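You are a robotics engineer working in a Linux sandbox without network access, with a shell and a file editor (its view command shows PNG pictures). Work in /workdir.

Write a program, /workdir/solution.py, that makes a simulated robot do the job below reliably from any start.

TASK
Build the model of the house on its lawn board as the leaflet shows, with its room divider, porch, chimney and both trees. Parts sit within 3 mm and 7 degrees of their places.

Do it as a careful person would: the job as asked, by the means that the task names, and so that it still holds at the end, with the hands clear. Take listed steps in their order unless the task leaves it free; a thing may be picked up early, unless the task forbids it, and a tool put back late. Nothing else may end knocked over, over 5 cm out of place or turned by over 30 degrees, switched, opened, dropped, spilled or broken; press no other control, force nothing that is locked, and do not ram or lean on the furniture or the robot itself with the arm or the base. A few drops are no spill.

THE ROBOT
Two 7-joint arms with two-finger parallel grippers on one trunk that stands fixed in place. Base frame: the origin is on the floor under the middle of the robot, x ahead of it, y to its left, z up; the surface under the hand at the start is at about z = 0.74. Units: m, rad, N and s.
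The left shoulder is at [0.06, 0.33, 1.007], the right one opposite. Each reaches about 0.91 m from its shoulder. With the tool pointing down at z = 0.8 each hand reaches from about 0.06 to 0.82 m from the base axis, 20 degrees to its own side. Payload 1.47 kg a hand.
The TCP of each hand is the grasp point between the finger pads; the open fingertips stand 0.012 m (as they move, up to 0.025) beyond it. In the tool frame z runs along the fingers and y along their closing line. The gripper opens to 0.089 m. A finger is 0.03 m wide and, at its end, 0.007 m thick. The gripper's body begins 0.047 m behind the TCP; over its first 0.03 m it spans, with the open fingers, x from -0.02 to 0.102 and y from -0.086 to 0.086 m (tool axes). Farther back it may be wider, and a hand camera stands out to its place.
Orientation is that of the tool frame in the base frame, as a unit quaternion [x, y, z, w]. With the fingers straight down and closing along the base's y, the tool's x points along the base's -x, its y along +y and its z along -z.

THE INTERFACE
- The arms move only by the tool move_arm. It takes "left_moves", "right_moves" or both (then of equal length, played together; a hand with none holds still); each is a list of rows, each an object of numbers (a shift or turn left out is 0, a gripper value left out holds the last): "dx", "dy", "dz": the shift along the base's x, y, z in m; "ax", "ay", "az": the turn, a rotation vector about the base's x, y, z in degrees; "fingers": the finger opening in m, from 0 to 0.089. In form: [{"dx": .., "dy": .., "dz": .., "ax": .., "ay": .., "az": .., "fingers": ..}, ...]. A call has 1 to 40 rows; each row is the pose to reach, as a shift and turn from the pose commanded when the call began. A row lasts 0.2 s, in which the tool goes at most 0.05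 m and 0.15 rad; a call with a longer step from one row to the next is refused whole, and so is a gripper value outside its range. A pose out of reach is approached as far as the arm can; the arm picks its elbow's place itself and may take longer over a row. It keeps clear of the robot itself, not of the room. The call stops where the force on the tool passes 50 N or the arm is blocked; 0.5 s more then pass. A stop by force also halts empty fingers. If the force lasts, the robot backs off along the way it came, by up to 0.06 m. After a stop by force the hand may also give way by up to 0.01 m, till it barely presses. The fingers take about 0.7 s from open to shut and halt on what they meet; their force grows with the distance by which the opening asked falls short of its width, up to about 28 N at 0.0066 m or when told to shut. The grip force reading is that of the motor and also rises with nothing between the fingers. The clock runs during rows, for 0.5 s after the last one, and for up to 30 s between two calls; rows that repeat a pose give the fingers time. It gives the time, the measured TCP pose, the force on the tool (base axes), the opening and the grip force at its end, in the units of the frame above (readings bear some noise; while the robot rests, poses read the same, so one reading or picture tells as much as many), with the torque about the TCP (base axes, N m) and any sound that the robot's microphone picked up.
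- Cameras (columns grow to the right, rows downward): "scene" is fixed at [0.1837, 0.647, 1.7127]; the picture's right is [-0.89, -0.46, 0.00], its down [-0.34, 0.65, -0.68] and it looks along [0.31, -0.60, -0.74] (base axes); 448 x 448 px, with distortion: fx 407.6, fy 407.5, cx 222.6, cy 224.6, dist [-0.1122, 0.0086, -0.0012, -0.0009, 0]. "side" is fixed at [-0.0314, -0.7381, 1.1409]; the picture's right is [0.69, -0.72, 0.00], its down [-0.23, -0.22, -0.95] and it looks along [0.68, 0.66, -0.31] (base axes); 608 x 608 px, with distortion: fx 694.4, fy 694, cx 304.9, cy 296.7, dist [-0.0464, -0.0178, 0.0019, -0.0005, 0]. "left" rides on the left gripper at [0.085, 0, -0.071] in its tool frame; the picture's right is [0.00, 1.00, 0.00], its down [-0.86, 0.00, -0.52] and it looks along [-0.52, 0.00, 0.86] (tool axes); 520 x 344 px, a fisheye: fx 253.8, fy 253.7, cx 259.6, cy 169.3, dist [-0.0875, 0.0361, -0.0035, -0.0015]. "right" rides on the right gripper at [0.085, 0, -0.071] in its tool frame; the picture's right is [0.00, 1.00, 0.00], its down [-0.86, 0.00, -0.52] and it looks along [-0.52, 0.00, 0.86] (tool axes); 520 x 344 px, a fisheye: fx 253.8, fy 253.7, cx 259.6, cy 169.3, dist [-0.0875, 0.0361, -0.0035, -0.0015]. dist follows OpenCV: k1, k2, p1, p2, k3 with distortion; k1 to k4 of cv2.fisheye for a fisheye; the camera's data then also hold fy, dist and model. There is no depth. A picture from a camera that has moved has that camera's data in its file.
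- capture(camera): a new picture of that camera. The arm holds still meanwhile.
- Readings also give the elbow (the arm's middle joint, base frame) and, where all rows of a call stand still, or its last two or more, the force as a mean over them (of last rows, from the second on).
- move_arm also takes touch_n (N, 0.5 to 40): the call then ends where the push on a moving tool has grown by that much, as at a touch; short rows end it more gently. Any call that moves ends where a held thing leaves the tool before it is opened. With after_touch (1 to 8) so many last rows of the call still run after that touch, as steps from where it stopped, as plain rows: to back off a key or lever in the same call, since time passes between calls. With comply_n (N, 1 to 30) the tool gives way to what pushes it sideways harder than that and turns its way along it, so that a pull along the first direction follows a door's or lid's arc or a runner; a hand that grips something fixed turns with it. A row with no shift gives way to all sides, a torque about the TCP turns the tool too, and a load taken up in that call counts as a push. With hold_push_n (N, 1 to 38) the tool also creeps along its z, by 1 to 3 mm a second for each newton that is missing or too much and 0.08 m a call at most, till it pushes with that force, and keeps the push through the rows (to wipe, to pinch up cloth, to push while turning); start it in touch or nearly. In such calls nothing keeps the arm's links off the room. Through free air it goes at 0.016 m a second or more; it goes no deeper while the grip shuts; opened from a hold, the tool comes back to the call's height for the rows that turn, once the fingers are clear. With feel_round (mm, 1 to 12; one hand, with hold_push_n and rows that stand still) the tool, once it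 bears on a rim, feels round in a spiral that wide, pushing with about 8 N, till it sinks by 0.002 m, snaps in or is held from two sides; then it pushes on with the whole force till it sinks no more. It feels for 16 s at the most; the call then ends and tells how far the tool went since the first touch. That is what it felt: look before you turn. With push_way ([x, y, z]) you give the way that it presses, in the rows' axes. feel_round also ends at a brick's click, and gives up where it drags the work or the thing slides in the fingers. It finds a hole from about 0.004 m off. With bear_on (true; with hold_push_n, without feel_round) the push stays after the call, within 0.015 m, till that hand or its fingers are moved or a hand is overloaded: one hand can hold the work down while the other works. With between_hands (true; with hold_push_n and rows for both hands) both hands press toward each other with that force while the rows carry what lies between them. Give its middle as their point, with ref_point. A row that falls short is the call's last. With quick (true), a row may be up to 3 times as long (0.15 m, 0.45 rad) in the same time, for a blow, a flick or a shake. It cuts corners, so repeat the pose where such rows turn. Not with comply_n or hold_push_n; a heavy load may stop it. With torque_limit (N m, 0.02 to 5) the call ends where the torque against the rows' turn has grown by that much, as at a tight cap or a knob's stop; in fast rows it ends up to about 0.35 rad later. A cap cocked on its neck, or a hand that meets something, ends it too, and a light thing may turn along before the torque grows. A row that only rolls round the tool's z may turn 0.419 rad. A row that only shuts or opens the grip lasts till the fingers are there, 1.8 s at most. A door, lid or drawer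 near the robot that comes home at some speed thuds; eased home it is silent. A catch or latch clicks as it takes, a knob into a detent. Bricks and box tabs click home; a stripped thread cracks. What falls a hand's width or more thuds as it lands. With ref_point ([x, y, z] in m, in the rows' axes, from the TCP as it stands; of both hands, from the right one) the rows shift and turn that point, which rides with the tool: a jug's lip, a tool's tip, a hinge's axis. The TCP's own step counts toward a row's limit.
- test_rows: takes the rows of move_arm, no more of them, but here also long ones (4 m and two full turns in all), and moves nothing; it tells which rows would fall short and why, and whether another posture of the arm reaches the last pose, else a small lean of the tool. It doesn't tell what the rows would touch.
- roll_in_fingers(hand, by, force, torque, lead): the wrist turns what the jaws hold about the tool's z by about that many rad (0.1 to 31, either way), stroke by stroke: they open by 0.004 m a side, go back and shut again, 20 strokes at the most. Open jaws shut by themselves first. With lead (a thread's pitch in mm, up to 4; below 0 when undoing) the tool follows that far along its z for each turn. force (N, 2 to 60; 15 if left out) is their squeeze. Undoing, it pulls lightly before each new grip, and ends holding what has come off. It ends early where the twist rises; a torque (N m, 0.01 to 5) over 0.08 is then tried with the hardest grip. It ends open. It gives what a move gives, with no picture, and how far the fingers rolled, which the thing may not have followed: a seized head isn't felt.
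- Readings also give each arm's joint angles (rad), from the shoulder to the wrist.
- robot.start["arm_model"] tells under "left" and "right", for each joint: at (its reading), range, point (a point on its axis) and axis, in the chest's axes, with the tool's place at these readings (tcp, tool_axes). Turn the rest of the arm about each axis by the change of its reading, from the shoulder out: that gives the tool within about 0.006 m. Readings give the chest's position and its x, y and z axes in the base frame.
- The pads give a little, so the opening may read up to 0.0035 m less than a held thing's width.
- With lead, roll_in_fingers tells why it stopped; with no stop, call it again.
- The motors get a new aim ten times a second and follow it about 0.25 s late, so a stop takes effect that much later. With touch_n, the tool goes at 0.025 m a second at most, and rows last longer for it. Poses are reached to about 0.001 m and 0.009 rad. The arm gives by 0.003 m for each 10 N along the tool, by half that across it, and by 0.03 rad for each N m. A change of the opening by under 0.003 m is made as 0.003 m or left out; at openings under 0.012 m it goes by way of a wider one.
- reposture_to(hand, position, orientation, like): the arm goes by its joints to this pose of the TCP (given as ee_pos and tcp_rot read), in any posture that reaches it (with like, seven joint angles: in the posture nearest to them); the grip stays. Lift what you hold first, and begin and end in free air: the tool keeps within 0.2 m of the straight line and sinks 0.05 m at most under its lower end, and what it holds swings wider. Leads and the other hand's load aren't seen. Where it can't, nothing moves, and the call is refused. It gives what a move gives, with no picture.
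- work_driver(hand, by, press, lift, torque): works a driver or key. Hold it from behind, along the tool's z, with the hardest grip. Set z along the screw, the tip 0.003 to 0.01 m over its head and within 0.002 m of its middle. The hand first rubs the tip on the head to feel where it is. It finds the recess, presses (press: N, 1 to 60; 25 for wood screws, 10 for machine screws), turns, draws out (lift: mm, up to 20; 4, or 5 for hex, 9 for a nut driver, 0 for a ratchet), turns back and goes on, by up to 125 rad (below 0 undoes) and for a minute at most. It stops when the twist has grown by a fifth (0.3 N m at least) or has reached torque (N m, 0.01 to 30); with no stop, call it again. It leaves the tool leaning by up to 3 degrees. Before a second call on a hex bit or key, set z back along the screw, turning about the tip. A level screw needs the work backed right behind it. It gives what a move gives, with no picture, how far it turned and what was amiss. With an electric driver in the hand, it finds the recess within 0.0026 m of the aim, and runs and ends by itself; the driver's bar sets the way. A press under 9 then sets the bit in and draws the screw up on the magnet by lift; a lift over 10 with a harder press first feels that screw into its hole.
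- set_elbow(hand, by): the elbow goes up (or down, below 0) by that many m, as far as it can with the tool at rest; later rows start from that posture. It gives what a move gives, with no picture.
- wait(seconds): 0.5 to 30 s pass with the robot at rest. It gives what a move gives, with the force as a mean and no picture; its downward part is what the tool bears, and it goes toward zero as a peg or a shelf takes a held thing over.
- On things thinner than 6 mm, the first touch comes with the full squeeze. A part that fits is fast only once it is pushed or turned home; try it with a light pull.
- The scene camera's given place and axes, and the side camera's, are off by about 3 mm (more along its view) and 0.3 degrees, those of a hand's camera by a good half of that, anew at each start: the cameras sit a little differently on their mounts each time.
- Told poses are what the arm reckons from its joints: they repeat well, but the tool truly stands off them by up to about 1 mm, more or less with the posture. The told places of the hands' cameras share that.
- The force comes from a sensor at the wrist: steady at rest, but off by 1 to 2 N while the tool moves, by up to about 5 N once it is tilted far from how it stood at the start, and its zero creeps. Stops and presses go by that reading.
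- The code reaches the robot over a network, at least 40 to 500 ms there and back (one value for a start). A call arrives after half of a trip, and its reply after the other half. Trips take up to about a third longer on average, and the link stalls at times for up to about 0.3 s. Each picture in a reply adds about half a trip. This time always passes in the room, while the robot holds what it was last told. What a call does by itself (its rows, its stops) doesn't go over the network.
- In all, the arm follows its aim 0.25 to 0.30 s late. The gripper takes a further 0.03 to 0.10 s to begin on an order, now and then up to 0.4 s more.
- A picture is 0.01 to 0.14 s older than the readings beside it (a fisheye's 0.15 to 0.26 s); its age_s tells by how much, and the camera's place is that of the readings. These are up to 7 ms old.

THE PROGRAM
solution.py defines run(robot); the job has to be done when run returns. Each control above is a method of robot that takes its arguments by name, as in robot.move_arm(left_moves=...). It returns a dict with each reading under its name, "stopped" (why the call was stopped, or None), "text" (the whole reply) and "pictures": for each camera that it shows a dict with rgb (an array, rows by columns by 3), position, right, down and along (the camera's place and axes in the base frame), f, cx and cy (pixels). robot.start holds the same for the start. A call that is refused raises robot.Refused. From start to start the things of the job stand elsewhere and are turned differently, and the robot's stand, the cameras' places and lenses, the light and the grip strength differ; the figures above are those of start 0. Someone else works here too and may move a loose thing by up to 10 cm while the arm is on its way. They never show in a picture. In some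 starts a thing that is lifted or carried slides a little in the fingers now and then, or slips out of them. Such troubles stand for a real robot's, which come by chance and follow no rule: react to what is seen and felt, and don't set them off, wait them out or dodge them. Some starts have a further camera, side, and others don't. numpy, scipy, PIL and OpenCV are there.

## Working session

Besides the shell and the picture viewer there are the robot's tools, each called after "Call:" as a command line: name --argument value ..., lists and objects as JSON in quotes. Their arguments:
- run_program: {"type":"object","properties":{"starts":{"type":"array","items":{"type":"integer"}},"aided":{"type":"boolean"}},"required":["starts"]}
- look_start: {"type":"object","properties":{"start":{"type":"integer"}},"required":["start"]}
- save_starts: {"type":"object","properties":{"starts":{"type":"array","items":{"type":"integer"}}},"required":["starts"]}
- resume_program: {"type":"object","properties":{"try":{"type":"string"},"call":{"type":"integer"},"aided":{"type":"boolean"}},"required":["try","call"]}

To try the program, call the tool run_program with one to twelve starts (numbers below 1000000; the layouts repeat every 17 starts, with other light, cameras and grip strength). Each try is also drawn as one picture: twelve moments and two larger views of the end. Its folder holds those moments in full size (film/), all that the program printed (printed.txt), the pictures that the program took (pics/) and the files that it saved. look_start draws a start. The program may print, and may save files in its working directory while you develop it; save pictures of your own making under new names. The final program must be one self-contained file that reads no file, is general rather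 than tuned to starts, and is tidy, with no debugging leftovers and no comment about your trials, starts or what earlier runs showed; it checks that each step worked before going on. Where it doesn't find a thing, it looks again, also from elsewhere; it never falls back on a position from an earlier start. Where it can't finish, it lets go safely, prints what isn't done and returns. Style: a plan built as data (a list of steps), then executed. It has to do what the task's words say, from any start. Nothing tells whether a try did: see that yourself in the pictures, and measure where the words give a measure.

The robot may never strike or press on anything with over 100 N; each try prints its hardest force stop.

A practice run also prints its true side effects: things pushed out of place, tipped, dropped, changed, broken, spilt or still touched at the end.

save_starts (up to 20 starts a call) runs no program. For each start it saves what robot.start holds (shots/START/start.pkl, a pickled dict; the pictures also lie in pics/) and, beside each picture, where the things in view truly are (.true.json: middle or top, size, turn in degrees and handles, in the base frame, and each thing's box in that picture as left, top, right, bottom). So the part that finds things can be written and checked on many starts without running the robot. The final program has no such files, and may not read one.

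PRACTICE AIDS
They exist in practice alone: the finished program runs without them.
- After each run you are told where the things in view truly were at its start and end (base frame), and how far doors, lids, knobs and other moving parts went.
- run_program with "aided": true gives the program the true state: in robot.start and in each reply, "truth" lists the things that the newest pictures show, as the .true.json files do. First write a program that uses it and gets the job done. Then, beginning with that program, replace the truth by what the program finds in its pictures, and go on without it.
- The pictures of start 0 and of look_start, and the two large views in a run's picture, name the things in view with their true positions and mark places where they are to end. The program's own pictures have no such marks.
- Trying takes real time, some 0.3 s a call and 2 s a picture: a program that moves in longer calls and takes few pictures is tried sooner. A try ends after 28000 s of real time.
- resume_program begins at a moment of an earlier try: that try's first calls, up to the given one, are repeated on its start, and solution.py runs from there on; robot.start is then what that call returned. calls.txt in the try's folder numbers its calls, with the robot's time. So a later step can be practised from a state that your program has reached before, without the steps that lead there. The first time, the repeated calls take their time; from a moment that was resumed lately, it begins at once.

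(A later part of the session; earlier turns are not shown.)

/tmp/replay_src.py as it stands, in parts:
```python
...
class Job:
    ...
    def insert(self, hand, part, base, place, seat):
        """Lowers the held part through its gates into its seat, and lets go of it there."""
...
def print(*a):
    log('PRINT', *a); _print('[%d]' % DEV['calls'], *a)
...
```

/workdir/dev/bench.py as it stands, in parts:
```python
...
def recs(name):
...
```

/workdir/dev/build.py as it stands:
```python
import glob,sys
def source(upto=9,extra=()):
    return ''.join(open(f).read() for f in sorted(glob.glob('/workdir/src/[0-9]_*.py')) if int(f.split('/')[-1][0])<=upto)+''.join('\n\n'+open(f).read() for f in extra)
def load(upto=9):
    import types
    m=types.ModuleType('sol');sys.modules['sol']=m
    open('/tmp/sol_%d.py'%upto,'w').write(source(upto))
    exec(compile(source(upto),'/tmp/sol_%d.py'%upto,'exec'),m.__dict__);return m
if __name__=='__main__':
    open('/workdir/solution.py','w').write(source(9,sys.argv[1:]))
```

```bash
cd /workdir/runs; sed -n 228,345p 013_start2/log.txt | cut -c1-230
```

```text
 172   282   fit [172] board [ 0.1  0.4 -0.7  0.1  0.   0.1] [1057 1066] c0.81 true[ 0.5 -1.5  1. ] t0
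 173   285   move l by [   8.9   -3.5 -117.4] err [-0.5  0.3  0.   0.1  0.1  0.3] F [-0.2, 0.3, -0.4] w19.2 
 174   285   fit [174] board [ 0.1 -0.1  0.7 -0.1 -0.  -0.1] [ 978 1012] c0.76 true[ 0.5 -1.6  1.7] t0
 174   285   fit [174] doorway wall [-0.  -0.  -0.   0.  -0.1  0. ] [215 215] c0.86 true[ 0.6 -1.8  1.1] t0 | board [-0.  0.  0. -0. -0. -0.] [759 795] c0.74 true[ 0.5 -1.6  1.7] t0
 176   288   move l by [  0.1  -0.4 -10.3] err [-0.2 -0.1  0.2  0.1 -0.   0.3] F [0.0, 0.2, -0.4] w19.2 
 177   290   move l by [  0.1   0.1 -35.2] err [-0.3  0.1 -0.6  0.1  0.1 -0.2] F [-0.4, 0.4, -0.6] w19.2 5
 178   291   grip l 0 w8.0 F [-0.5, 0.0, -0.3]
 179   293   move l by [-20.    0.1   0. ] err [ 2.5  0.2  0.9 -0.1 -0.9  0.2] F [5.2, -0.1, -0.6] w10.0 20
 180   295   grip l 0.019 w18.8 F [-0.3, 0.3, -0.4]
 181   296   move l by [-0.6 -0.1 45. ] err [-1.9 -0.3 -0.8 -0.2  0.9 -0.1] F [0.0, 0.1, -0.6] w18.8 
 182   296   fit [182] board [ 5.8  0.2 -4.1  0.1 -4.3 -0.5] [ 813 1273] c0.67 true[-3.1 -1.2 -1.1] t0
 182   296   fit [182] doorway wall [-0.3  0.2 -0.1 -0.   0.4 -0.2] [234 319] c0.80 true[-1.4 -0.9 -4.2] t8 | board [ 0.6 -0.2  0.2  0.   0.2  0.3] [562 884] c0.68 true[-2.5 -1.3 -0.9] t0
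 182   296  sight 0.97 doorway wall on board [  0.1 -29.2  -8.2] lean [0.2 1.9] yaw -0.4 true[-2.7 -1.4 -4.2] t8
 182   296 STEP 6 build window wall  real 326 cpu 37
 182   296 TAKE window wall left tilt 20/21 stretch 0.82/0.95 hold [ 7.4  0.  85.3] to [747.1  48.3 757.7]
 183   299   move l by [  0.   0. 118.] err [-0.6  0.6  0.2  0.  -0.1  0.1] F [-0.3, -0.1, -0.7] w18.8 
 184   304   repo l [693.6 329.  999.8] err [-0.4 -0.1 -0.2 -0.   0.  -0.2] like [ 0.1  0.4  0.   1.4 -0.3  1.1 -1.9] got [ 0.1  0.4  0.1  1.4 -0.4  1.2 -1.9]
 185   304   fit [185] rack [ 1.2  1.1  0.  -0.  -0.1 -0. ] [558 658] c0.83 true[ 1.3 -0.7  2.3] t0
 186   307   move l by [   0.9    0.5 -120. ] err [ 0.5  0.7 -0.1 -0.1  0.1 -0. ] F [0.3, 0.3, -0.2] w18.8 
 187   307   fit [187] rack [-0.3 -0.1 -0.  -0.   0.  -0.1] [717 914] c0.83 true[ 1.  -0.8  2.2] t0
 187   307   fit [187] window wall [-0.  -0.  -0.   0.1 -0.1 -0. ] [199 199] c0.94 true[ 0.9 -0.7  1.7] t0 | rack [ 0.1  0.  -0.1 -0.   0.1  0.1] [520 713] c0.82 true[ 1.2 -0.7  2.1] t0
 189   309   move l by [ 2.2  3.6 -9.9] err [ 0.4  0.1 -0.7  0.1 -0.2 -0.1] F [0.3, -0.1, -0.2] w18.8 
 190   311   move l by [  5.7  10.3 -32.1] err [ 0.5  0.1  1.1  0.1 -0.1  0.5] F [-0.3, 0.2, 0.1] w18.8 5
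 191   313   grip l 0 w8.0 F [-0.1, 0.4, 0.2]
 192   315   move l by [ 0.  0. 15.] err [-0.5  0.  -0.1  0.  -0.   0.1] F [0.3, 0.3, -1.1] w8.0 
 194   322   move l by [  37.7 -287.3   80. ] err [-0.7 -0.5 -0.6 -0.1  0.2  0.1] F [-0.6, 0.3, -0.5] w8.0 
 196   326   move r by [363.4 329.3 -44.8] err [-0.1  0.6 -0.2  0.   0.   0.3] F [-1.2, 0.4, -0.7] w88.8 
 198   326   fit [197, 198] board [ 1.7  0.6  1.8 -0.1  4.  -0. ] [1053 1579] c0.69 true[-1.5 -0.8  0.9] t0
 198   326   fit [197, 198] window wall [ 0.  -0.   0.  -0.  -0.  -0.1] [355 394] c0.83 true[ 0.3 -0.5  1. ] t5 | cam [-0.3 -0.9  1.   0.2  0.1  0.3] | board [ 0.9  0.9  1.1  0.2  0.2 -0.3] [1227 1571] c0.70 true[-0.6  0.2  2. ] t
 198   326   inhand window wall true [ 0.8 -0.4  0.8] est [-0.8 -0.1 -0. ] [ 0.1 -0.1  0.3] tilt 5 5
 198   326  sight 0.92 window wall on board [ 1.5 74.2 83.9] lean [-0.2 -3.9] yaw 180.0 true[ 0.2 -1.2  1.3] t5
 199   330    text move_arm left hand out of reach, approached as far as the arm can: row 3 (row 3: the arm is stretched; short by 0.003 m and 0.017 rad)
 199   330   move l by [10.1  1.2  0.3] err [-3.6  0.5 -0.5  0.3 -0.6 -0.1] F [-0.2, 0.4, -0.8] w8.0 
 199   330 PRINT window wall: the left hand was stopped: out of reach
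 199   330 PRINT window wall: it can't be carried there
 199   330 PRINT window wall: it can't be carried there
 199   330 PRINT window wall: it can't be carried there
 200   332    text move_arm stopped in row 7 (left hand): the force on the tool changed by as much as was asked; the commanded pose now lies on the row's line, as far along as the tool got
 200   332   move l by [   0.     0.  -192.3] err [  0.3  -0.8 167.7   0.1   0.2  -0. ] F [-0.6, -0.6, 0.4] w8.0 4
 201   333   grip l 0.019 w19.2 F [-0.6, -0.3, 0.3]
 202   335   move l by [-0.7 15.1 42.4] err [-0.3  0.2 -0.7 -0.1 -0.2  0. ] F [-1.0, -0.1, 0.1] w19.2 
 202   335 TAKE doorway wall left tilt 1/1 stretch 0.90/0.84 hold [-0.   0.  78.6] to [604.2  50.7 753.3]
 203   336   move r by [ 0.   0.  25.9] err [ 0.1  1.   0.7 -0.1  0.1  0.1] F [-1.0, 0.4, -0.8] w88.8 
 204   338   repo r [ 300.  -500.  1019.8] err [-0.1 -0.5 -0.   0.  -0.2 -0.2] like [-0.9 -0.5  0.   2.3  0.4  1.5  0.9] got [-0.9 -0.5 -0.   2.4  0.4  1.5  0.9]
 205   340   move l by [-18.7   7.   50.7] err [-0.2 -0.5  0.3  0.   0.   0. ] F [-0.8, 0.3, 0.1] w19.2 
 206   341   repo l [641.9  51.8 999.8] err [-0.2 -0.3  0.1 -0.3 -0.3 -0. ] like [0.4 0.7 0.  1.  0.  1.5 2. ] got [0.4 0.7 0.  1.  0.  1.5 2. ]
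 207   341   fit [207] window wall [ 4.4 -0.9  0.1  0.4 -3.9 -1.5] [106 383] c0.41 true[ -4.2 -31.9  61.3] t0
 207   341   fit [207] window wall [-3.5 -0.1  0.1 -0.2  1.   1.2] [264 268] c0.86 true[ 0.2 -1.9 -0.6] t0
 207   341  search window wall True [753.2  78.1 797.4] tilt 1 0.8s
 207   341   fit [207] board [-0.2 -1.2 -1.4 -0.2  0.   0.2] [827 898] c0.79 true[-0.8 -1.   0.6] t0
 208   345   move l by [   4.5   -1.7 -123.2] err [ 0.1  0.6 -0.8 -0.   0.4 -0. ] F [-0.5, 0.1, -0.2] w19.2 
 209   345   fit [209] board [ 0.6  0.   0.5 -0.  -0.  -0. ] [803 940] c0.68 true[-0.2 -1.   1.1] t0
 209   345   fit [209] doorway wall [-0.1 -0.  -0.1 -0.  -0.   0.1] [128 214] c0.54 true[ 2.3 -1.  -0.2] t8 | board [ 0.2  0.   0.1  0.   0.2 -0.1] [687 743] c0.70 true[-0.  -1.   1.2] t0
 211   347   move l by [ -0.4   0.4 -10.2] err [-0.9 -0.3 -0.1  0.3 -0.2  0.2] F [-0.3, 0.2, -0.8] w19.2 
 212   348    text move_arm stopped in row 5 (left hand): the force on the tool changed by as much as was asked; the commanded pose now lies on the row's line, as far along as the tool got
 212   348   move l by [  0.3  -0.2 -34.8] err [ 0.1 -0.  21.3 -0.1  0.   0.1] F [0.0, 0.7, -0.1] w19.2 5
 212   348 PRINT pull on the board: the fingers met something
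 213   350   grip l 0.0312 w31.2 F [0.0, 0.5, -0.9]
 214   351   move l by [ 0.6  0.5 30. ] err [-0.4  0.7  0.7  0.   0.   0. ] F [-0.3, 0.0, -0.6] w31.2 
 214   351 TAKE window wall left tilt 30/30 stretch 0.95/0.83 hold [-37.3   0.   81.1] to [762.8 480.  739.8]
 215   354   move l by [ -4.5   2.1 116.8] err [-0.1 -0.6  0.3  0.   0.   0. ] F [-0.5, 0.3, -0.4] w31.2 
 216   356   repo l [722.1 146.  999.8] err [-0.3 -0.3 -0.1 -0.   0.1  0.1] like [0.1 0.7 0.  1.  0.5 1.4 1.6] got [0.1 0.7 0.  1.  0.5 1.4 1.6]
 217   356   fit [217] window wall [ 1.2  0.9  0.2  0.1 -1.  -0. ] [244 250] c0.79 true[ 0.7 -1.1 -0.4] t0
 218   358   move l by [  28.6   -8.8 -119.2] err [-0.6 -1.4  0.3 -0.   0.1  0.1] F [-0.7, 0.0, 0.2] w19.2 
 219   358   fit [219] holder [-1.7 -0.2  0.3 -0.   0.1  0.3] [102 122] c0.55 
 219   358   fit [219] window wall [-0.2 -0.4  1.2 -0.2 -0.1  0. ] [186 187] c0.84 true[ 0.4 -1.3  0.8] t0
 221   360   move l by [-1.  -3.7 -7.8] err [-0.5 -0.1  0.1  0.2  0.  -0.4] F [-1.0, 0.1, 0.7] w19.2 
 222   363   move l by [  1.6 -17.6 -30.3] err [ 0.2 -0.4  0.2  0.1 -0.1  0.2] F [-1.0, -0.1, 0.7] w19.2 5
 223   364   grip l 0 w8.0 F [-1.1, 0.0, 0.7]
 224   366   move l by [ 0.  0. 15.] err [0.  0.1 0.4 0.  0.  0. ] F [-0.8, -0.2, -0.8] w8.0 
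 225   371   move l by [-20.7 382.8  73.4] err [ 0.2 -0.1 -0.1 -0.1 -0.2  0. ] F [-0.1, 0.1, 0.2] w8.0 
 226   371   inhand window wall true [0.9 0.1 0.4] est [-0.5 -0.3 -0.3] [0.4 0.1 0.1] tilt 0 0
 227   374   move l by [  0.3   0.3 -98.8] err [ 0.9 -0.2 -0.6 -0.1 -0.1  0.2] F [-0.5, 0.3, 0.4] w8.0 
 228   376    text move_arm stopped in row 12 (left hand): the force on the tool changed by as much as was asked; the commanded pose now lies on the row's line, as far along as the tool got
 228   376   move l by [  0.   0. -15.] err [ 0.5  0.2  5.2  0.1 -0.2 -0.1] F [-0.4, 0.0, 1.9] w8.0 4
 229   379   grip l 0.019 w19.2 F [-0.4, 0.2, 1.3]
 230   380   move l by [-19.9  11.   38.8] err [-0.2  0.4 -1.1  0.   0.   0. ] F [-0.3, 0.5, 1.3] w19.2 
 231   380   fit [231] window wall [-0.9  0.4 -0.4 -0.1  0.6 -0.2] [181 182] c0.94 true[ 1.  -1.6  0.7] t0
 231   380 TAKE doorway wall left tilt 11/11 stretch 0.87/0.81 hold [-2.4  0.  78.4] to [604.6  49.4 752.4]
 232   382   move l by [  0.    0.  140.3] err [0.1 0.3 0.7 0.1 0.1 0. ] F [-1.0, 0.4, 1.3] w19.2 
 233   384   repo l [646.9  61.  999.8] err [-0.7 -2.2  0.9  0.2 -0.1 -0.1] like [0.4 0.6 0.  1.2 0.2 1.4 1.9] got [ 0.4  0.6 -0.   1.2  0.2  1.4  1.9]
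 234   384   fit [234] board [-0.4  1.3 -0.4 -0.   0.3  0.1] [778 850] c0.75 true[-0.5  0.3  0.9] t0
 235   387   move l by [  -0.     0.4 -125.1] err [-0.4  0.6 -0.4  0.  -0.   0. ] F [-0.4, 0.2, -0.6] w19.2 
 236   387   fit [236] board [ 0.8 -0.8  0.8  0.2  0.1 -0.2] [ 903 1116] c0.75 true[ 0.4 -0.5  1.7] t0
 236   387   fit [236] doorway wall [-0.1 -0.   0.   0.  -0.6  0.2] [117 210] c0.58 true[2.4 0.1 0.6] t8 | board [ 0.2 -0.   0.1 -0.   0.2 -0. ] [862 911] c0.77 true[ 0.5 -0.5  1.7] t0
 238   389   move l by [-0.7 -3.2 -8.4] err [-0.5 -0.7 -0.5 -0.2  0.3  0.1] F [-0.7, 0.3, 0.1] w19.2 
 239   391    text move_arm stopped in row 4 (left hand): the force on the tool changed by as much as was asked; the commanded pose now lies on the row's line, as far along as the tool got
 239   391   move l by [ -0.   -5.7 -34. ] err [-0.1  3.6 23.   0.2  0.   0. ] F [-0.8, 0.2, 0.7] w19.2 5
 239   391 PRINT pull on the board: the fingers met something
 240   392   grip l 0.0312 w31.2 F [-0.4, 0.2, -0.1]
 241   394   move l by [ 0.5  5.4 29.5] err [ 0.5  0.7  0.1 -0.   0.   0.1] F [-0.4, -0.2, -0.6] w31.2 
 241   394 TAKE doorway wall left tilt 11/11 stretch 0.87/0.81 hold [-2.4  0.  78.4] to [604.8  49.9 753.3]
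 242   395   move l by [  0.    0.  115.6] err [-0.5 -0.4  0.4 -0.  -0.2  0. ] F [-0.5, -0.3, -0.1] w31.2 
 243   400   repo l [646.7  60.7 999.8] err [-0.4 -0.  -0.5  0.1  0.3 -0.1] like [ 0.4  0.6  0.   1.2  0.2  1.3 -1.2] got [ 0.3  0.6  0.   1.2  0.2  1.4 -1.2]
 244   400   fit [244] board [ 0.8  1.7  0.1 -0.3 -0.2  0.1] [826 879] c0.79 true[1.3 1.2 1.8] t0
 245   403   move l by [   0.1   -0.1 -124. ] err [ 0.2 -0.  -0.1 -0.2 -0.2 -0. ] F [-0.6, 0.1, -0.6] w19.2 
 246   403   fit [246] board [-0.8 -0.3 -0.3  0.1  0.  -0. ] [ 941 1088] c0.80 true[0.5 0.9 1.6] t0
 246   403   fit [246] doorway wall [ 0. -0.  0.  0.  0. -0.] [129 220] c0.56 true[2.3 1.3 0.5] t8 | board [-0.1  0.  -0.   0.  -0.2 -0. ] [806 865] c0.81 true[0.4 0.9 1.5] t0
 248   405   move l by [-13.   -1.3 -11.1] err [-0.5  0.4  0.  -0.3  0.3  0.3] F [-0.2, 0.1, 0.1] w19.2 
 249   407   move l by [  3.9  -6.3 -34.4] err [ 0.8 -0.1 -0.   0.1 -0.4  0.2] F [-0.3, -0.1, 0.1] w19.2 5
 250   409   grip l 0 w8.0 F [2.3, 0.2, 0.7]
 251   411   move l by [-40.    0.4   0. ] err [ 2.7  0.6  2.5  0.1 -0.9  0.2] F [6.3, -0.8, 1.8] w8.4 20
 252   414   grip l 0.019 w18.8 F [-0.2, -0.3, 0.1]
 254   416   move l by [-5.8  7.5 44. ] err [ 0.   0.4  0.3  0.1 -0.2  0.3] F [-0.1, -0.1, -0.1] w18.8 
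 255   416   fit [255] board [ 0.8 -1.1 -2.4  0.   1.1 -0.2] [ 791 1084] c0.81 true[0.9 0.1 2.2] t0
 255   416   fit [255] doorway wall [ 0.  -0.   0.   0.   0.1 -0. ] [116 330] c0.47 true[1.7 0.4 1.2] t8 | board [-0.1  0.  -0.1 -0.  -0.1  0. ] [694 767] c0.84 true[0.8 0.1 2. ] t0
 255   416  sight 0.99 doorway wall on board [  0.3 -28.5  -8.4] lean [-0.3 -5.9] yaw -0.1 true[-1.7  0.4  0.9] t8
 255   416 TAKE window wall left tilt 20/20 stretch 0.90/0.94 hold [-4.6  0.  77.8] to [714.8  50.4 754.2]
 256   419   move l by [  0.   0. 122.] err [ 0.8  0.1 -0.2 -0.   0.   0.1] F [-0.4, -0.3, -0.1] w18.8 
 257   421   repo l [747.  490.6 999.8] err [ 0.2 -1.2 -0.  -0.1 -0.2 -0.1] like [-0.3  0.7  0.   1.1  0.3  1.2 -0.9] got [-0.3  0.7  0.   1.1  0.3  1.2 -0.9]
 258   421   fit [258] window wall [-0.1  1.  -0.  -0.7 -1.1  0.1] [181 181] c0.76 true[ 0.2 -0.2  0.7] t0
 259   425   move l by [  -0.2    1.6 -138.5] err [-0.2  1.6  0.3  0.   0.3  0.4] F [-0.5, 0.0, 0.3] w18.4 
 260   425   fit [260] window wall [-0.8  0.2 -0.6  0.3  0.1  0.2] [208 208] c0.83 true[-0.5 -0.2  0. ] t0
 262   427   move l by [  0.4  -1.3 -10.6] err [-0.2  0.5 -0.  -0.   0.1  0.1] F [0.1, 0.0, 0.7] w18.8 
 263   429   move l by [ 11.   -6.7 -32.7] err [ 0.7  0.  -0.2 -0.   0.1  0.1] F [-0.7, 0.2, 0.8] w18.4 5
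 264   431   grip l 0 w8.0 F [-0.4, 0.6, 1.1]
 265   432   move l by [ 0.  0. 15.] err [-0.2  0.1 -0.4  0.   0.1 -0. ] F [-0.4, 0.2, -0.3] w8.0 
 266   437   move l by [ -43.7 -429.7   89.1] err [ 0.2 -0.3  0.4  0.1 -0.1 -0. ] F [-0.8, -0.6, -0.8] w8.0 
```

```bash
cd /workdir/runs; for s in 1 5 15; do echo == $s; awk '/STEP 18/,/STEP 19/' 013_start$s/log.txt | grep "fit\|PRINT\|search" | cut -c1-170 | head -22; done
```

```text
== 1
 956  1462   fit [952, 956] board [ 2.4  0.9  2.2 -0.7  0.2  0.6] [1260 1696] c0.76 true[1.2 1.  0.8] t0
 956  1462   fit [952, 956] divider [-0.1  0.1  0.1  0.   0.   0. ] [0 0] c0.00 true[0.2 1.4 0.2] t0 | cam [-3.  -0.7  0.2 -0.1  0.6 -0.1] | board [-2.6 -0.9 -1.4  0.3 -0
 956  1462 PRINT The divider has left its place.
 956  1462 PRINT divider: there is no way to take it to its place
 956  1462 PRINT divider: there is no way to take it to its place
 956  1462 PRINT divider: there is no way to take it to its place
 956  1462 PRINT divider: there is no way to take it to its place
 956  1462 PRINT divider: there is no way to take it to its place
 956  1462 PRINT divider: there is no way to take it to its place
 956  1462 PRINT Stopped, because the divider could not be done.
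 956  1462 PRINT Not done: inspect
== 5
 558   830   fit [554, 558] board [-2.2 -2.   2.3 -0.1 -0.2  0.2] [1312 1698] c0.75 true[-0.8 -1.7  1. ] t0
 558   830   fit [554, 558] divider [ 0.  0.  0.  0.  0. -0.] [0 0] c0.00 true[-0.7 -1.9  1.1] t0 | cam [-2.8 -3.9  2.9  0.   0.   0.2] | board [-0.8 -0.2 -0.1  0.1  0.  
 558   830   fit [554, 558] door [ 0. -0.  0. -0.  0. -0.] [18 24] c0.15 true[-2.2 -1.7 -0.6] t0 | cam [-0.5 -0.4  0.4  0.  -0.  -0. ] | board [-0.1 -0.   0.   0.   0.  -
 558   830   fit [554, 558] doorway wall [-0.  0.  0. -0.  0. -0.] [63 72] c0.64 true[-1.1 -2.   0.8] t0 | cam [-0.2  0.   0.1 -0.  -0.  -0. ] | board [-0. -0. -0. -0.  0
 558   830   fit [554, 558] window wall [ 0. -0. -0. -0. -0. -0.] [0 0] c0.00 true[-1.4 -2.2  0.7] t0 | cam [-0.2  0.1  0.  -0.  -0.  -0. ] | board [-0.  0.  0. -0.  0. -
 558   830 PRINT The window wall has left its place.
 558   830 PRINT window wall: there is no way to take it to its place
 558   830 PRINT pull on the board: there is no way to take it to its place
 558   830 PRINT pull on the board: there is no way to take it to its place
 558   830 PRINT pull on the board: there is no way to take it to its place
 558   830 PRINT pull on the board: there is no way to take it to its place
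 558   830 PRINT pull on the board: there is no way to take it to its place
 558   830 PRINT pull on the board: there is no way to take it to its place
 558   830 PRINT window wall: the pull on the board could not be done
 558   830 PRINT pull on the board: there is no way to take it to its place
 558   830 PRINT pull on the board: there is no way to take it to its place
 558   830 PRINT pull on the board: there is no way to take it to its place
 558   830 PRINT pull on the board: there is no way to take it to its place
 558   830 PRINT pull on the board: there is no way to take it to its place
 558   830 PRINT pull on the board: there is no way to take it to its place
 558   830 PRINT window wall: the pull on the board could not be done
 558   830 PRINT pull on the board: there is no way to take it to its place
== 15
 598   987   fit [594, 598] board [ 0.7  0.4  0.1 -0.4 -0.   0.5] [1375 1658] c0.78 true[-1.1 -0.9  0.2] t0
 598   987   fit [594, 598] divider [ 0. -0.  0. -0. -0.  0.] [0 0] c0.00 true[-0.6 -0.2 -0.2] t0 | cam [-1.5 -1.4  0.5 -0.1  0.3  0. ] | board [-1.  -0.6 -1.2  0.2 -0.  
 598   987   fit [594, 598] door [ 0. -0. -0. -0. -0.  0.] [23 30] c0.21 true[-1.8 -2.4 -2. ] t0 | cam [-0.1 -0.4 -0.2  0.   0.1 -0.1] | board [ 0.  -0.1 -0.4  0.1  0.  -
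 598   987   fit [594, 598] doorway wall [-0. -0. -0. -0. -0. -0.] [64 71] c0.80 true[-0.8 -2.  -1.9] t0 | cam [ 0.1 -0.3 -0.5  0.  -0.   0. ] | board [ 0.1 -0.  -0.2  0.
 598   987   fit [594, 598] window wall [-0.  0. -0.  0.  0.  0.] [0 0] c0.00 true[-0.7 -1.1 -2.2] t0 | cam [-0.  -0.2 -0.4  0.1  0.  -0. ] | board [-0.1  0.1 -0.1  0.1  
 598   987 PRINT The window wall has left its place.
 598   987 PRINT window wall: there is no way to take it to its place
 598   987 PRINT pull on the board: there is no way to take it to its place
 598   987 PRINT pull on the board: there is no way to take it to its place
 598   987 PRINT pull on the board: there is no way to take it to its place
 598   987 PRINT pull on the board: there is no way to take it to its place
 598   987 PRINT pull on the board: there is no way to take it to its place
 598   987 PRINT pull on the board: there is no way to take it to its place
 598   987 PRINT window wall: the pull on the board could not be done
 598   987 PRINT pull on the board: there is no way to take it to its place
 598   987 PRINT pull on the board: there is no way to take it to its place
 598   987 PRINT pull on the board: there is no way to take it to its place
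 598   987 PRINT pull on the board: there is no way to take it to its place
 598   987 PRINT pull on the board: there is no way to take it to its place
 598   987 PRINT pull on the board: there is no way to take it to its place
 598   987 PRINT window wall: the pull on the board could not be done
 598   987 PRINT pull on the board: there is no way to take it to its place
```

```bash
cd /workdir/runs; for d in 011* 012* 013*; do awk -v d=$d '/STEP/{s=($5=="draw_near")} s&&/ sight /{print d, $0} s&&/TAKE/&&(/wall/||/divider/){print d,$0}' $d/log.txt | cut -c1-150; done | tail -50
```

```text
011_start0   20    38 TAKE divider left tilt 0/0 stretch 0.73/0.67 hold [ 0.   0.  71.6] to [564.4 299.5 749.2]
011_start0   33    78  sight 0.88 divider on rack [  0.3 -88.   -8. ] lean [-0.2 -0.6] yaw 0.0 true[-0.5 -0.9  0.5] t0
012_start1   20    38 TAKE divider left tilt 0/0 stretch 0.77/0.68 hold [-0.   0.  71.6] to [573.5 379.3 750.4]
012_start1   33    81  sight 0.95 divider on rack [  0.1 -89.   -8.1] lean [-0.1  0. ] yaw -0.3 true[-0.3 -0.2  0. ] t0
012_start12   20    34 TAKE divider left tilt 0/0 stretch 0.76/0.67 hold [-0.   0.  71.6] to [551.8 219.9 749.8]
012_start12   33    77  sight 1.03 divider on rack [ -0.1 -88.4  -8. ] lean [ 0.1 -0.4] yaw -0.1 true[-0.7 -0.6  0.7] t0
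012_start14   20    39 TAKE divider left tilt 0/0 stretch 0.71/0.68 hold [-0.   0.  71.6] to [574.  360.7 750.4]
012_start14   33    84  sight 0.92 divider on rack [  0.1 -87.2  -8.3] lean [ 0.1 -1.1] yaw 0.1 true[ 1.4 -1.9  0.5] t0
012_start14  218   370 TAKE doorway wall left tilt 20/20 stretch 0.92/0.86 hold [-4.6  0.  77.8] to [664.7  49.1 753. ]
012_start14  233   400  sight 1.04 doorway wall on board [  0.1 -23.3  -7.2] lean [-0.6 -2.3] yaw 0.1 true[ 1.2  0.2 -0. ] t0
012_start3   21    37 TAKE divider left tilt 0/0 stretch 0.82/0.70 hold [-0.   0.  71.6] to [580.9 243.7 748.7]
012_start3   34    80  sight 0.95 divider on rack [  0.  -87.8  -8.2] lean [-0.1 -0.8] yaw 0.5 true[ 0.6 -1.8  1.3] t0
012_start4   41    90 TAKE divider left tilt 0/0 stretch 0.86/0.68 hold [-0.   0.  71.6] to [568.8 273.2 750.4]
012_start4   57   117  sight 1.02 divider on rack [ -0.2 -88.9  -8.2] lean [ 0.  -0.3] yaw -0.1 true[-0.2 -1.3  0.4] t0
012_start5   20    33 TAKE divider left tilt 0/0 stretch 0.87/0.85 hold [ 0.   0.  71.6] to [678.7 414.1 749.5]
012_start5   33    73  sight 1.02 divider on rack [  0.3 -88.8  -8.3] lean [0.1 1.2] yaw -0.1 true[-0.5 -2.6 -0.6] t1
012_start9   20    40 TAKE divider left tilt 0/0 stretch 0.85/0.70 hold [ 0.   0.  71.6] to [575.2 210.4 751.1]
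012_start9   34    88  sight 0.97 divider on rack [  0.1 -89.4  -8.2] lean [-0.1  0.5] yaw -0.2 true[-0.  -2.1  1.3] t0
013_start1   20    38 TAKE divider left tilt 0/0 stretch 0.78/0.69 hold [-0.  -0.  71.6] to [574.4 379.6 750.4]
013_start1   34    78  sight 0.99 divider on rack [  0.  -88.9  -8.2] lean [ 0.  -0.2] yaw -0.0 true[-0.3 -0.5  0.1] t0
013_start1  190   312 TAKE doorway wall left tilt 0/0 stretch 0.87/0.85 hold [-0.   0.  83.6] to [633.5  99.8 751.7]
013_start1  204   333  sight 0.98 doorway wall on board [  0.  -25.   -8.2] lean [-0.1 -0.9] yaw 0.0 true[ 0.1 -0.2 -0.5] t0
013_start14   20    39 TAKE divider left tilt 0/0 stretch 0.71/0.65 hold [ 0.   0.  71.6] to [554.4 361.2 750. ]
013_start14   34    80  sight 0.97 divider on rack [ -0.1 -88.5  -6. ] lean [-0.2 -0.2] yaw -0.1 true[ 1.  -0.4  2.9] t0
013_start14  176   322 TAKE doorway wall left tilt 20/20 stretch 0.92/0.81 hold [-4.6  0.  77.8] to [624.7  49.1 752.6]
013_start14  192   357  sight 0.98 doorway wall on board [  0.  -26.   -6.4] lean [-0.9 -0.2] yaw 0.0 true[0.  1.2 0.7] t0
013_start15  168   279  sight 0.82 maple on holder [-57.   29.4  21.4] lean [ 0.4 -0.2] yaw -29.9 true[-1.1 -0.1 -0.3] t0
013_start15  172   283  sight 0.75 maple on holder [-55.9  28.    3.6] lean [-0.1 -0.3] yaw -29.9 true[-0.9  0.1 -0.2] t0
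013_start15  176   289  sight 0.72 maple on holder [-55.6  29.   -7. ] lean [-0.2  0.2] yaw -29.9 true[-0.4 -0.7 -0.4] t2
013_start15  180   294  sight 0.93 maple on holder [-55.9  27.6  -7.4] lean [ 0.2 -0.1] yaw -30.0 true[-0.7 -0.3 -0.9] t0
013_start15  203   338 TAKE doorway wall right tilt 20/20 stretch 0.93/0.82 hold [32.6  0.  77.8] to [623.1  -0.4 752. ]
013_start15  219   365  sight 0.98 doorway wall on board [  0.1 -25.5  -7.9] lean [ 0.  -0.4] yaw 0.0 true[-0.1  1.8 -1.3] t0
013_start2  167   273 TAKE doorway wall left tilt 0/0 stretch 0.91/0.88 hold [-0.  -0.  83.6] to [634.4  48.  753.6]
013_start2  182   296  sight 0.97 doorway wall on board [  0.1 -29.2  -8.2] lean [0.2 1.9] yaw -0.4 true[-2.7 -1.4 -4.2] t8
013_start26   20    37 TAKE divider left tilt 0/0 stretch 0.85/0.70 hold [ 0.   0.  71.6] to [574.4 211.3 750.2]
013_start26   35    77  sight 0.98 divider on rack [ -0.1 -88.6  -8.2] lean [-0.2 -0.1] yaw -0.2 true[ 0.6 -1.3  1. ] t0
013_start4   41    88 TAKE divider left tilt 0/0 stretch 0.86/0.68 hold [-0.   0.  71.6] to [569.6 273.8 750.3]
013_start4   58   117  sight 0.99 divider on rack [ -0.4 -89.2  -8.4] lean [-0.   0.1] yaw -0.2 true[ 0.3 -2.1  0.5] t0
013_start4  189   302 TAKE doorway wall right tilt 10/10 stretch 0.90/0.85 hold [ 2.4  0.  78.4] to [613.6  -2.2 752.6]
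013_start4  205   328  sight 0.98 doorway wall on board [  0.4 -25.   -7.5] lean [ 0.2 -0.4] yaw 0.0 true[0.5 1.  0.2] t0
013_start5   20    35 TAKE divider left tilt 0/0 stretch 0.87/0.85 hold [ 0.   0.  71.6] to [678.7 413.9 749.3]
013_start5   34    73  sight 0.99 divider on rack [  0.5 -88.6  -8. ] lean [ 0.1 -0. ] yaw -0.2 true[-0.6 -2.5  0.6] t0
013_start5  167   257 TAKE doorway wall left tilt 0/0 stretch 0.90/0.88 hold [ 0.   0.  83.6] to [633.   48.2 751.9]
013_start5  183   280  sight 0.97 doorway wall on board [  0.  -25.1  -7.6] lean [-0.1 -0.7] yaw 0.0 true[-0.6 -2.3 -0.7] t0
```

```bash
cd /workdir/dev; export OMP_NUM_THREADS=1 OPENBLAS_NUM_THREADS=1; python3 bench.py 13.2:182,209,236,246,255; python3 - <<'E'
import pickle,sys
sys.path.insert(0,'.')
import bench
for r in bench.recs('013_start2'):
    if r['call'] in (174,182,209,236,246,255,) or r['call']>400:
        print(r['call'],[(t['name'],t['centre'],t['tilt'],t.get('yaw')) for t in r['truth'] if t['name'] in('doorway wall','lawn board','model door')])
E
```

```text
182 doorway wall 0.9652605459057072
209 doorway wall 0.6055045871559633
236 doorway wall 0.5879629629629629
246 doorway wall 0.5789473684210527
255 doorway wall 0.9949748743718593
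174 [('doorway wall', [0.654, 0.05, 0.79], 0, -90.0), ('model door', [0.654, 0.05, 0.779], 0, -90.0), ('lawn board', [0.68, 0.05, 0.75], 0, -90.0)]
182 [('doorway wall', [0.643, 0.05, 0.79], 8, -90.0), ('model door', [0.648, 0.05, 0.779], 0, -91.0), ('lawn board', [0.674, 0.05, 0.75], 0, -90.0)]
209 [('doorway wall', [0.643, 0.05, 0.79], 8, -90.0), ('model door', [0.648, 0.05, 0.779], 0, -91.0), ('lawn board', [0.674, 0.05, 0.75], 0, -90.0)]
236 [('doorway wall', [0.643, 0.05, 0.79], 8, -90.0), ('model door', [0.648, 0.05, 0.779], 0, -91.0), ('lawn board', [0.674, 0.05, 0.75], 0, -90.0)]
246 [('doorway wall', [0.643, 0.05, 0.79], 8, -90.0), ('model door', [0.648, 0.05, 0.779], 0, -91.0), ('lawn board', [0.674, 0.05, 0.75], 0, -90.0)]
255 [('doorway wall', [0.608, 0.051, 0.79], 8, -90.0), ('model door', [0.613, 0.051, 0.779], 0, -90.0), ('lawn board', [0.638, 0.051, 0.75], 0, -90.0)]
406 [('doorway wall', [0.608, 0.051, 0.79], 8, -90.0), ('model door', [0.613, 0.051, 0.779], 0, -90.0), ('lawn board', [0.638, 0.051, 0.75], 0, -90.0)]
410 [('doorway wall', [0.608, 0.051, 0.79], 8, -90.0), ('model door', [0.613, 0.051, 0.779], 0, -90.0), ('lawn board', [0.638, 0.051, 0.75], 0, -90.0)]
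418 [('doorway wall', [0.608, 0.051, 0.79], 8, -90.0), ('model door', [0.613, 0.051, 0.779], 0, -90.0), ('lawn board', [0.638, 0.051, 0.75], 0, -90.0)]
```

View /workdir/view/a.png

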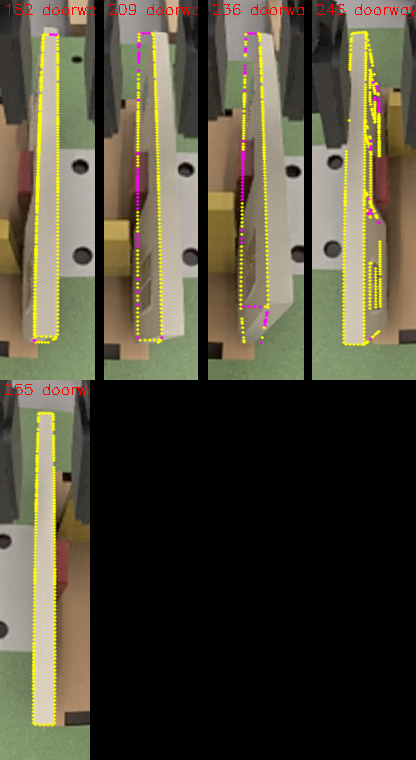

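```bash
cd /workdir/runs; sed -n 470,570p 013_start16/log.txt | grep -v "  fit\|   text" | cut -c1-170 | head -60; echo; sed -n 680,740p 013_start11/log.txt | grep -v "   text" | cut -c1-170 | head -50
```

```text
 350   465   move r by [0. 0. 6.] err [-0.   0.2 -0.7 -0.1 -0.1 -0.1] F [-1.0, 0.3, -0.5] w9.9 
 352   465   inhand column true [ 0.8 -0.9 -0.5] est [ 0.2 -0.4  0.9] [ 0.3  3.5 -0. ] tilt 3 3
 352   465  sight 0.57 column on board [ 28.8 -54.9   5.8] lean [0.2 0. ] yaw 44.7 true[-0.3 -0.4 -1.5] t3
 353   468   move r by [ 0.9  2.  -1.8] err [-0.   0.5 -0.9 -0.3 -0.3  0.1] F [-1.0, 0.2, -0.9] w9.9 
 354   468   move r by [-0.2 -0.2  0.8] err [ 0.3  0.2  0.3 -0.  -0.1  0. ] F [-1.3, 0.1, -0.7] w9.9 
 355   470   move r by [-0.5 -0.2 -0.3] err [-0.4 -1.   0.3  0.   0.   0. ] F [-1.4, 0.4, -0.7] w9.9 
 356   470   move r by [ 0.4  1.  -0.3] err [ 0.5  0.4 -0.6  0.   0.   0. ] F [-0.9, 0.3, -0.6] w9.9 
 357   472   move r by [  0.    0.  -17.4] err [ 0.2 -0.1 13.5  0.   0.   0. ] F [-1.3, 0.0, -0.1] w9.9 7
 359   472   inhand column true [ 0.7 -0.6 -0.5] est [ 0.2 -0.4  0.9] [ 0.3  3.5 -0.1] tilt 3 3
 359   472  sight 0.31 column on board [ 27.1 -54.1  -0.3] lean [-0.3 -0.1] yaw 45.2 true[-0.2 -0.2 -1.5] t3
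 360   475   move r by [0.  0.  6.3] err [-0.3  0.4 -0.1 -0.1 -0.3 -0.1] F [-0.8, 0.2, -0.2] w9.9 
 362   475   inhand column true [ 0.8 -0.5  0.3] est [ 0.3 -0.4  1. ] [ 0.3  3.7 -0.1] tilt 3 3
 362   475  sight 0.49 column on board [ 27.1 -53.8   6.1] lean [-0.3 -0.3] yaw 45.2 true[-0.3 -0.  -0.8] t3
 363   478   move r by [ 1.1 -1.2 -2.1] err [ 0.2  0.5 -1.1  0.1  0.1  0.2] F [-0.6, 0.2, -0.4] w9.9 
 364   479   move r by [-0.2 -0.6  1.1] err [-0.2  0.4  0.1 -0.   0.  -0.5] F [-0.7, 0.2, -0.2] w9.9 
 365   480   move r by [ 0.3 -0.3 -0.1] err [ 0.  -0.8  0.   0.   0.   0. ] F [-0.9, 0.3, -0.6] w9.9 
 366   481   move r by [-0.   0.8 -0. ] err [-0.3  0.4  0.2  0.   0.   0. ] F [-0.6, 0.2, -0.5] w9.9 
 367   483   move r by [  0.    0.  -18.2] err [ 0.8 -0.1 12.9  0.   0.   0. ] F [-0.9, 0.2, -0.5] w9.9 7
 369   483   inhand column true [ 0.4 -0.1  0.3] est [ 0.3 -0.4  1. ] [ 0.3  3.7 -0.1] tilt 4 4
 369   483  sight 0.35 column on board [ 27.6 -53.1  -0.5] lean [0.  0.4] yaw 44.7 true[ 0.2  0.3 -0.7] t4
 370   486   move r by [0.  0.  6.5] err [-0.9 -0.2 -0.5 -0.1 -0.3 -0. ] F [-1.0, 0.2, -0.6] w9.9 
 372   486   inhand column true [ 0.3 -0.7 -0.4] est [ 0.  -0.4  1.1] [ 0.2  3.5 -0.1] tilt 4 4
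 372   486  sight 0.49 column on board [ 27.8 -53.8   5.9] lean [0.  0.6] yaw 44.7 true[ 0.1 -0.3 -1.5] t4
 373   488   move r by [-1.8 -0.2 -1.9] err [-0.1  0.1 -0.6  0.1 -0.1  0.2] F [-1.4, 0.1, -0.3] w9.9 
 374   490   move r by [  0.    0.  -17.4] err [-0.1  0.5 13.1  0.   0.   0. ] F [-1.3, 0.1, 0.2] w9.9 7
 376   490   inhand column true [ 0.9 -0.5 -0.6] est [ 0.  -0.4  1.1] [ 0.2  3.5 -0.1] tilt 4 3
 376   490  sight 0.39 column on board [ 28.  -55.4  -0.5] lean [0.1 0.1] yaw 45.2 true[-0.3 -0.1 -1.9] t4
 377   493   move r by [0.  0.  6.5] err [ 0.1  0.  -0.6 -0.  -0.2 -0. ] F [-0.9, 0.1, -0.6] w9.9 
 379   493   inhand column true [ 0.7 -0.9 -0.2] est [ 0.2 -0.4  1.2] [ 0.3  3.5 -0.1] tilt 4 3
 379   493  sight 0.53 column on board [ 28.1 -55.    5.6] lean [0.2 0. ] yaw 45.2 true[-0.2 -0.5 -1.6] t4
 380   496   move r by [ 0.9 -1.7 -1.6] err [-0.1  0.4 -0.3 -0.4 -0.3 -0.3] F [-0.9, 0.4, -0.2] w9.9 
 381   498   move r by [  0.    0.  -17.7] err [ 0.2  0.3 12.7  0.   0.   0. ] F [-0.7, 0.2, -0.5] w9.9 7
 383   498   inhand column true [ 0.1 -0.4 -0.7] est [ 0.1 -0.4  1.2] [ 0.3  3.5 -0.1] tilt 4 3
 383   498  sight 0.35 column on board [ 30.1 -54.3  -0.5] lean [-0.4 -0. ] yaw 44.8 true[ 0.6 -0.1 -1.8] t4
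 384   501   move r by [0.  0.  6.5] err [ 0.   0.5 -1.1 -0.1 -0.2 -0. ] F [-0.6, 0.4, -0.8] w9.9 
 386   501   inhand column true [ 1.  -0.4 -0.4] est [-0.  -0.4  1.5] [ 0.2  3.6 -0.1] tilt 4 3
 386   501  sight 0.46 column on board [ 30.1 -54.    5.2] lean [-0.4 -0.2] yaw 44.8 true[-0.4  0.1 -2.1] t4
 387   503   move r by [ 0.1  3.7 -1.2] err [ 0.4 -0.4 -0.3  0.  -0.3  0.3] F [-0.7, 0.3, -0.3] w9.9 
 388   504   move r by [-0.6  0.3  0.3] err [ 0.4  0.8 -0.2  0.   0.   0. ] F [-0.8, 0.0, -0.3] w9.9 
 389   505   move r by [-0.4 -0.8  0.2] err [-0.5 -0.6  0.5  0.  -0.  -0.1] F [-0.7, 0.1, -0.8] w9.9 
 390   506   move r by [ 0.5  0.6 -0.5] err [-0.1 -0.1  0.1 -0.   0.   0.1] F [-0.8, 0.4, -0.5] w9.9 
 391   508   move r by [  0.    0.  -18.1] err [-0.3  0.4 12.8  0.   0.   0. ] F [-0.7, 0.2, -0.2] w9.9 7
 393   508   inhand column true [ 0.2 -0.5 -0.6] est [-0.  -0.4  1.5] [ 0.2  3.6 -0.1] tilt 4 3
 393   508  sight 0.36 column on board [ 25.9 -54.4  -0.8] lean [ 0.1 -0. ] yaw 45.3 true[ 0.4 -0.2 -2.1] t4
 394   511   move r by [0.  0.  6.8] err [ 0.1  0.6 -0.5 -0.1 -0.2 -0.1] F [-0.8, 0.4, -0.8] w9.9 
 396   511   inhand column true [ 0.1 -0.2 -0.6] est [-0.5  0.  -0.1] [-0.4  0.1 -0.2] tilt 4 3
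 396   511  sight 0.65 column on board [ 25.8 -57.3   7.5] lean [0.4 3.5] yaw 45.1 true[-0.5 -0.1 -0.7] t4
 396   511 PRINT column: it does not go home
 397   514   move r by [ 0.  0. 15.] err [-0.1  0.  -0.6 -0.1 -0.2 -0.1] F [-1.0, 0.3, -0.5] w9.9 
 398   516   move r by [-0.1 -1.8 25.6] err [-0.3  0.   0.   0.1  0.2 -0.2] F [-0.7, 0.2, -0.5] w9.9 
 400   517   move l by [0.5 0.  0. ] err [-0.5 -0.4 -0.3  0.3  0.1  0. ] F [-1.0, -0.2, 0.8] w88.7 
 402   517   inhand column true [-0.  -0.7  0.1] est [-0.8 -0.3 -0. ] [ 0.4 -0.   0.1] tilt 1 1
 402   517  sight 0.77 column on board [ 27.3 -54.7  48.2] lean [1.  0.2] yaw 44.9 true[-0.9 -0.2 -0.1] t1
 403   520   move r by [ 0.5  0.3 -0. ] err [ 0.7  0.9 -0.5  0.  -0.2  0.2] F [-0.6, 0.0, -0.7] w9.9 
 404   520   move r by [-0.9 -1.   0.4] err [-0.1 -0.6 -0.4  0.   0.   0. ] F [-0.8, 0.1, -0.7] w9.9 
 405   522   move r by [0.1 0.6 0.4] err [0.1 0.7 0.6 0.  0.  0. ] F [-1.1, -0.2, -0.7] w9.9 
 406   522   move r by [-0.1 -0.7 -0.6] err [-0.  -0.3 -0.6  0.   0.   0. ] F [-0.8, 0.3, -0.4] w9.9 
 407   525   move r by [  0.    0.  -43.6] err [ 0.  -0.6  0.1 -0.   0.   0.1] F [-1.1, 0.4, -0.5] w9.9 5
 409   525   inhand column true [ 1.1 -0.3 -0.1] est [-0.8 -0.3 -0. ] [ 0.4 -0.   0. ] tilt 0 0
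 409   525  sight 0.66 column on board [ 29.3 -54.4   4.5] lean [-0.  0.] yaw 45.3 true[-1.7  0.5 -0.7] t0

 519   685   inhand maple true [0.7 0.7 0.6] est [-0.6 -0.1 -0.3] [ 0.1 -0.3 -0.1] tilt 1 1
 519   685  sight 0.74 maple on board [118.3 -56.5  42.5] lean [ 0.2 -0.1] yaw -14.6 true[-0.8 -1.3  0.9] t1
 520   688   move r by [ 1.6 -3.5  0. ] err [ 1.2 -0.7  0.5  0.  -0.2 -0. ] F [0.1, 0.5, -0.8] w36.7 
 521   689   move r by [-1.4  0.7 -0.5] err [-0.6  0.3  0.4 -0.  -0.   0.1] F [0.1, 0.6, -1.0] w36.7 
 522   690   move r by [ 0.6 -0.3 -0.4] err [ 0.8  0.  -0.   0.   0.  -0.1] F [0.2, 0.5, -0.7] w36.7 
 523   691   move r by [-0.8 -0.   0. ] err [-0.5  0.2 -0.9 -0.  -0.   0.1] F [0.0, 0.4, -0.8] w36.7 
 524   693   move r by [  0.    0.  -37.6] err [ 0.4  0.5  0.2  0.   0.  -0.1] F [0.3, 0.7, -0.6] w36.7 5
 526   693   fit [525, 526] board [0.1 1.6 0.3 0.1 0.1 0.2] [ 966 1124] c0.80 true[-0.4 -0.3 -0.3] t0
 526   693   fit [525, 526] maple [-0. -0.  0. -0.  0.  0.] [111 183] c0.59 true[-1.1 -1.1  1.3] t1 | cam [ 0.4 -0.6  0.2 -0.1 -0.1 -0.2] | board [ 0.3 -1.4  0.7 -0.  -0.
 526   693   inhand maple true [0.6 1.  0.9] est [-0.6 -0.1 -0.3] [ 0.1 -0.3 -0.1] tilt 1 1
 526   693  sight 0.61 maple on board [121.5 -56.3   3.2] lean [0. 0.] yaw -15.1 true[-1.1 -1.1  1.3] t1
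 527   696   move r by [ 1.3 -0.5  0.8] err [ 0.2 -0.7  0.7 -0.1 -0.1 -0.1] F [0.2, 0.8, -0.9] w36.7 
 528   697   move r by [-0.3  0.7 -0.7] err [ 0.2 -0.6 -0.5  0.   0.   0. ] F [0.0, 0.5, -0.7] w36.7 
 529   698   move r by [-0.2  0.6  0.5] err [0.4 1.1 0.5 0.  0.  0. ] F [0.2, 0.6, -0.8] w36.7 
 530   699   move r by [-0.4 -1.1 -0.5] err [ 0.1 -0.5  0.5  0.   0.   0. ] F [0.3, 0.8, -0.7] w36.7 
 531   702   move r by [  0.    0.  -18.5] err [ 0.5  0.2  7.7 -0.2  0.3  0. ] F [0.3, 0.7, -0.3] w36.7 7
 532   703   move r by [ 0.   0.  -4.7] err [ 0.1  0.2  4.6 -0.1 -0.1  0.1] F [-2.0, -0.5, 8.8] w36.7 12
 534   703   fit [533, 534] board [-0.2  1.4 -0.9  0.   0.2  0.2] [ 966 1104] c0.80 true[-0.3 -0.4 -0.5] t0
 534   703   fit [533, 534] maple [ 0. -0.  0. -0. -0.  0.] [ 96 163] c0.58 true[-0.9 -1.5  0.5] t1 | cam [ 0.8 -0.3  0.3 -0.1 -0.1 -0.2] | board [ 0.4 -1.2  0.8 -0.  -0.
 534   703   inhand maple true [0.9 0.8 0.1] est [-0.6 -0.1 -0.4] [ 0.1 -0.3 -0.1] tilt 1 0
 534   703  sight 0.59 maple on board [122.2 -55.4  -6.5] lean [-0.2  0.2] yaw -15.1 true[-0.9 -1.5  0.5] t1
 535   707   grip r 0.052 w52.5 F [0.1, 0.5, -0.6]
 537   709   move r by [ 0.1 -0.1 45. ] err [ 0.1  0.4 -0.3  0.2 -0.  -0. ] F [0.0, 0.5, -0.6] w52.5 
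 539   709   fit [538, 539] board [-0.5  0.6 -1.1 -0.1  0.1  0.1] [1053 1212] c0.84 true[-0.4 -0.9 -0.7] t0
 539   709   fit [538, 539] maple [ 0.  -0.   0.   0.1  0.   0. ] [ 67 140] c0.88 true[-0.9 -0.9 -1.8] t0 | cam [ 0.7 -1.1 -0.6 -0.   0.  -0.1] | board [ 0.  -1.  -0.1  0
 539   709  sight 0.97 maple on board [121.3 -55.   -4.9] lean [0.2 0.1] yaw -14.9 true[-1.  -1.2  1.2] t0
 539   709 PRINT maple: it does not sit well
 540   712   grip r 0.0645 w64.5 F [0.1, 0.5, -0.7]
 541   713   move r by [ 0.  -0.1 30. ] err [-0.2 -0.4  0.9  0.   0.   0. ] F [-0.1, 0.6, -0.9] w64.5 
 541   713 TAKE maple right tilt 10/10 stretch 0.58/0.58 hold [ 2.2 -0.6 56.7] to [473.9 -73.6 750.7]
 542   714   move l by [ 0.   0.  25.6] err [ 0.1 -0.2  0.5 -0.1 -0.2  0.2] F [0.2, -0.1, 0.1] w88.7 
 543   716   repo l [ 300.   500.  1020.3] err [ 0.4  0.2 -0.1  0.2 -0.1 -0.1] like [-0.9 -0.5  0.   2.3  0.4  1.5  0.9] got [-0.9 -0.5 -0.   2.3  0.4  1.5  0.9]
 544   718   move r by [  0.    0.  115.1] err [-0.7 -0.1 -0.  -0.  -0.2  0.1] F [0.1, 0.6, -0.4] w64.5 
 545   719   repo r [ 469.3  -82.4 1000.3] err [ 0.2 -0.3 -0.8  0.1  0.1 -0.1] like [ 0.5 -0.1  0.   2.1  0.1  1.  -0.6] got [ 0.5 -0.1  0.   2.1  0.1  1.  -0.6]
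 546   719   fit [546] board [-0.2  2.1  1.1  0.5 -0.3 -0. ] [473 499] c0.80 true[-0.6  0.2  0.3] t0
 547   722   move r by [   0.3   -0.4 -144.6] err [ 0.5 -0.2  0.1 -0.3 -0.2 -0.1] F [0.4, 0.7, -0.2] w52.5 
 548   722   fit [548] board [-0.8 -1.8 -1.3 -0.5  0.   0.2] [421 461] c0.85 true[-1.3 -1.7 -1. ] t0
 548   722   fit [548] maple [ 0.  -0.1 -0.1 -0.   0.1  0. ] [101 101] c0.91 true[-1.6 -1.1  0.7] t0 | board [ 0.3  0.3  0.4  0.  -0.1 -0.2] [318 359] c0.82 true[-1.  -1.
 550   724   move r by [  0.6   1.3 -10.2] err [ 0.7 -0.1  1.  -0.4 -0.1  0.1] F [0.5, 0.7, -0.5] w52.5 
 551   726   move r by [  2.2   5.7 -35.5] err [ 0.3 -0.2  0.1  0.3 -0.2  0.2] F [0.5, 0.6, -0.5] w52.5 5
 552   728   grip r 0 w37.5 F [0.6, 0.4, -0.2]
 553   729   move r by [ 0.  0. 15.] err [ 0.1  0.4 -0.9  0.   0.   0. ] F [0.5, 0.7, -0.8] w37.5 
 554   731   move r by [ 0.2 -0.5 36.1] err [ 0.   0.1  0.4 -0.1  0.1  0.1] F [0.5, 0.7, -0.6] w37.5 
 556   734   move l by [  95.4 -354.6  -44.9] err [-0.8  0.  -0.1 -0.3  0.3 -0.1] F [0.2, 0.2, 0.0] w88.7 
 558   734   fit [557, 558] board [ 0.5  0.5  0.4 -0.2  0.   0. ] [1069 1151] c0.83 true[-0.5 -0.9 -0.3] t0
 558   734   fit [557, 558] maple [-0.1 -0.1  0.1 -0.   0.   0. ] [120 172] c0.61 true[-1.6 -0.5  0.8] t2 | cam [-0.2  0.  -0.9  0.  -0.3 -0.3] | board [ 0.  -0.3 -0.   0
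 558   734   inhand maple true [0.9 1.2 0.9] est [-0.6 -0.1 -0.2] [ 0.1 -0.1  0. ] tilt 2 1
 558   734  sight 0.69 maple on board [123.  -55.5  44.7] lean [-0.3  1. ] yaw -14.8 true[-2.  -0.9  0.9] t2
 559   737   move r by [-0.5  0.6 -0. ] err [ 0.3 -0.4  0.1  0.2  0.1 -0.2] F [0.7, 0.5, -0.5] w37.5 
 560   740   move r by [  0.    0.  -40.8] err [ 0.4 -0.4  0.5 -0.   0.  -0.1] F [0.6, 0.7, -0.5] w37.5 5
```

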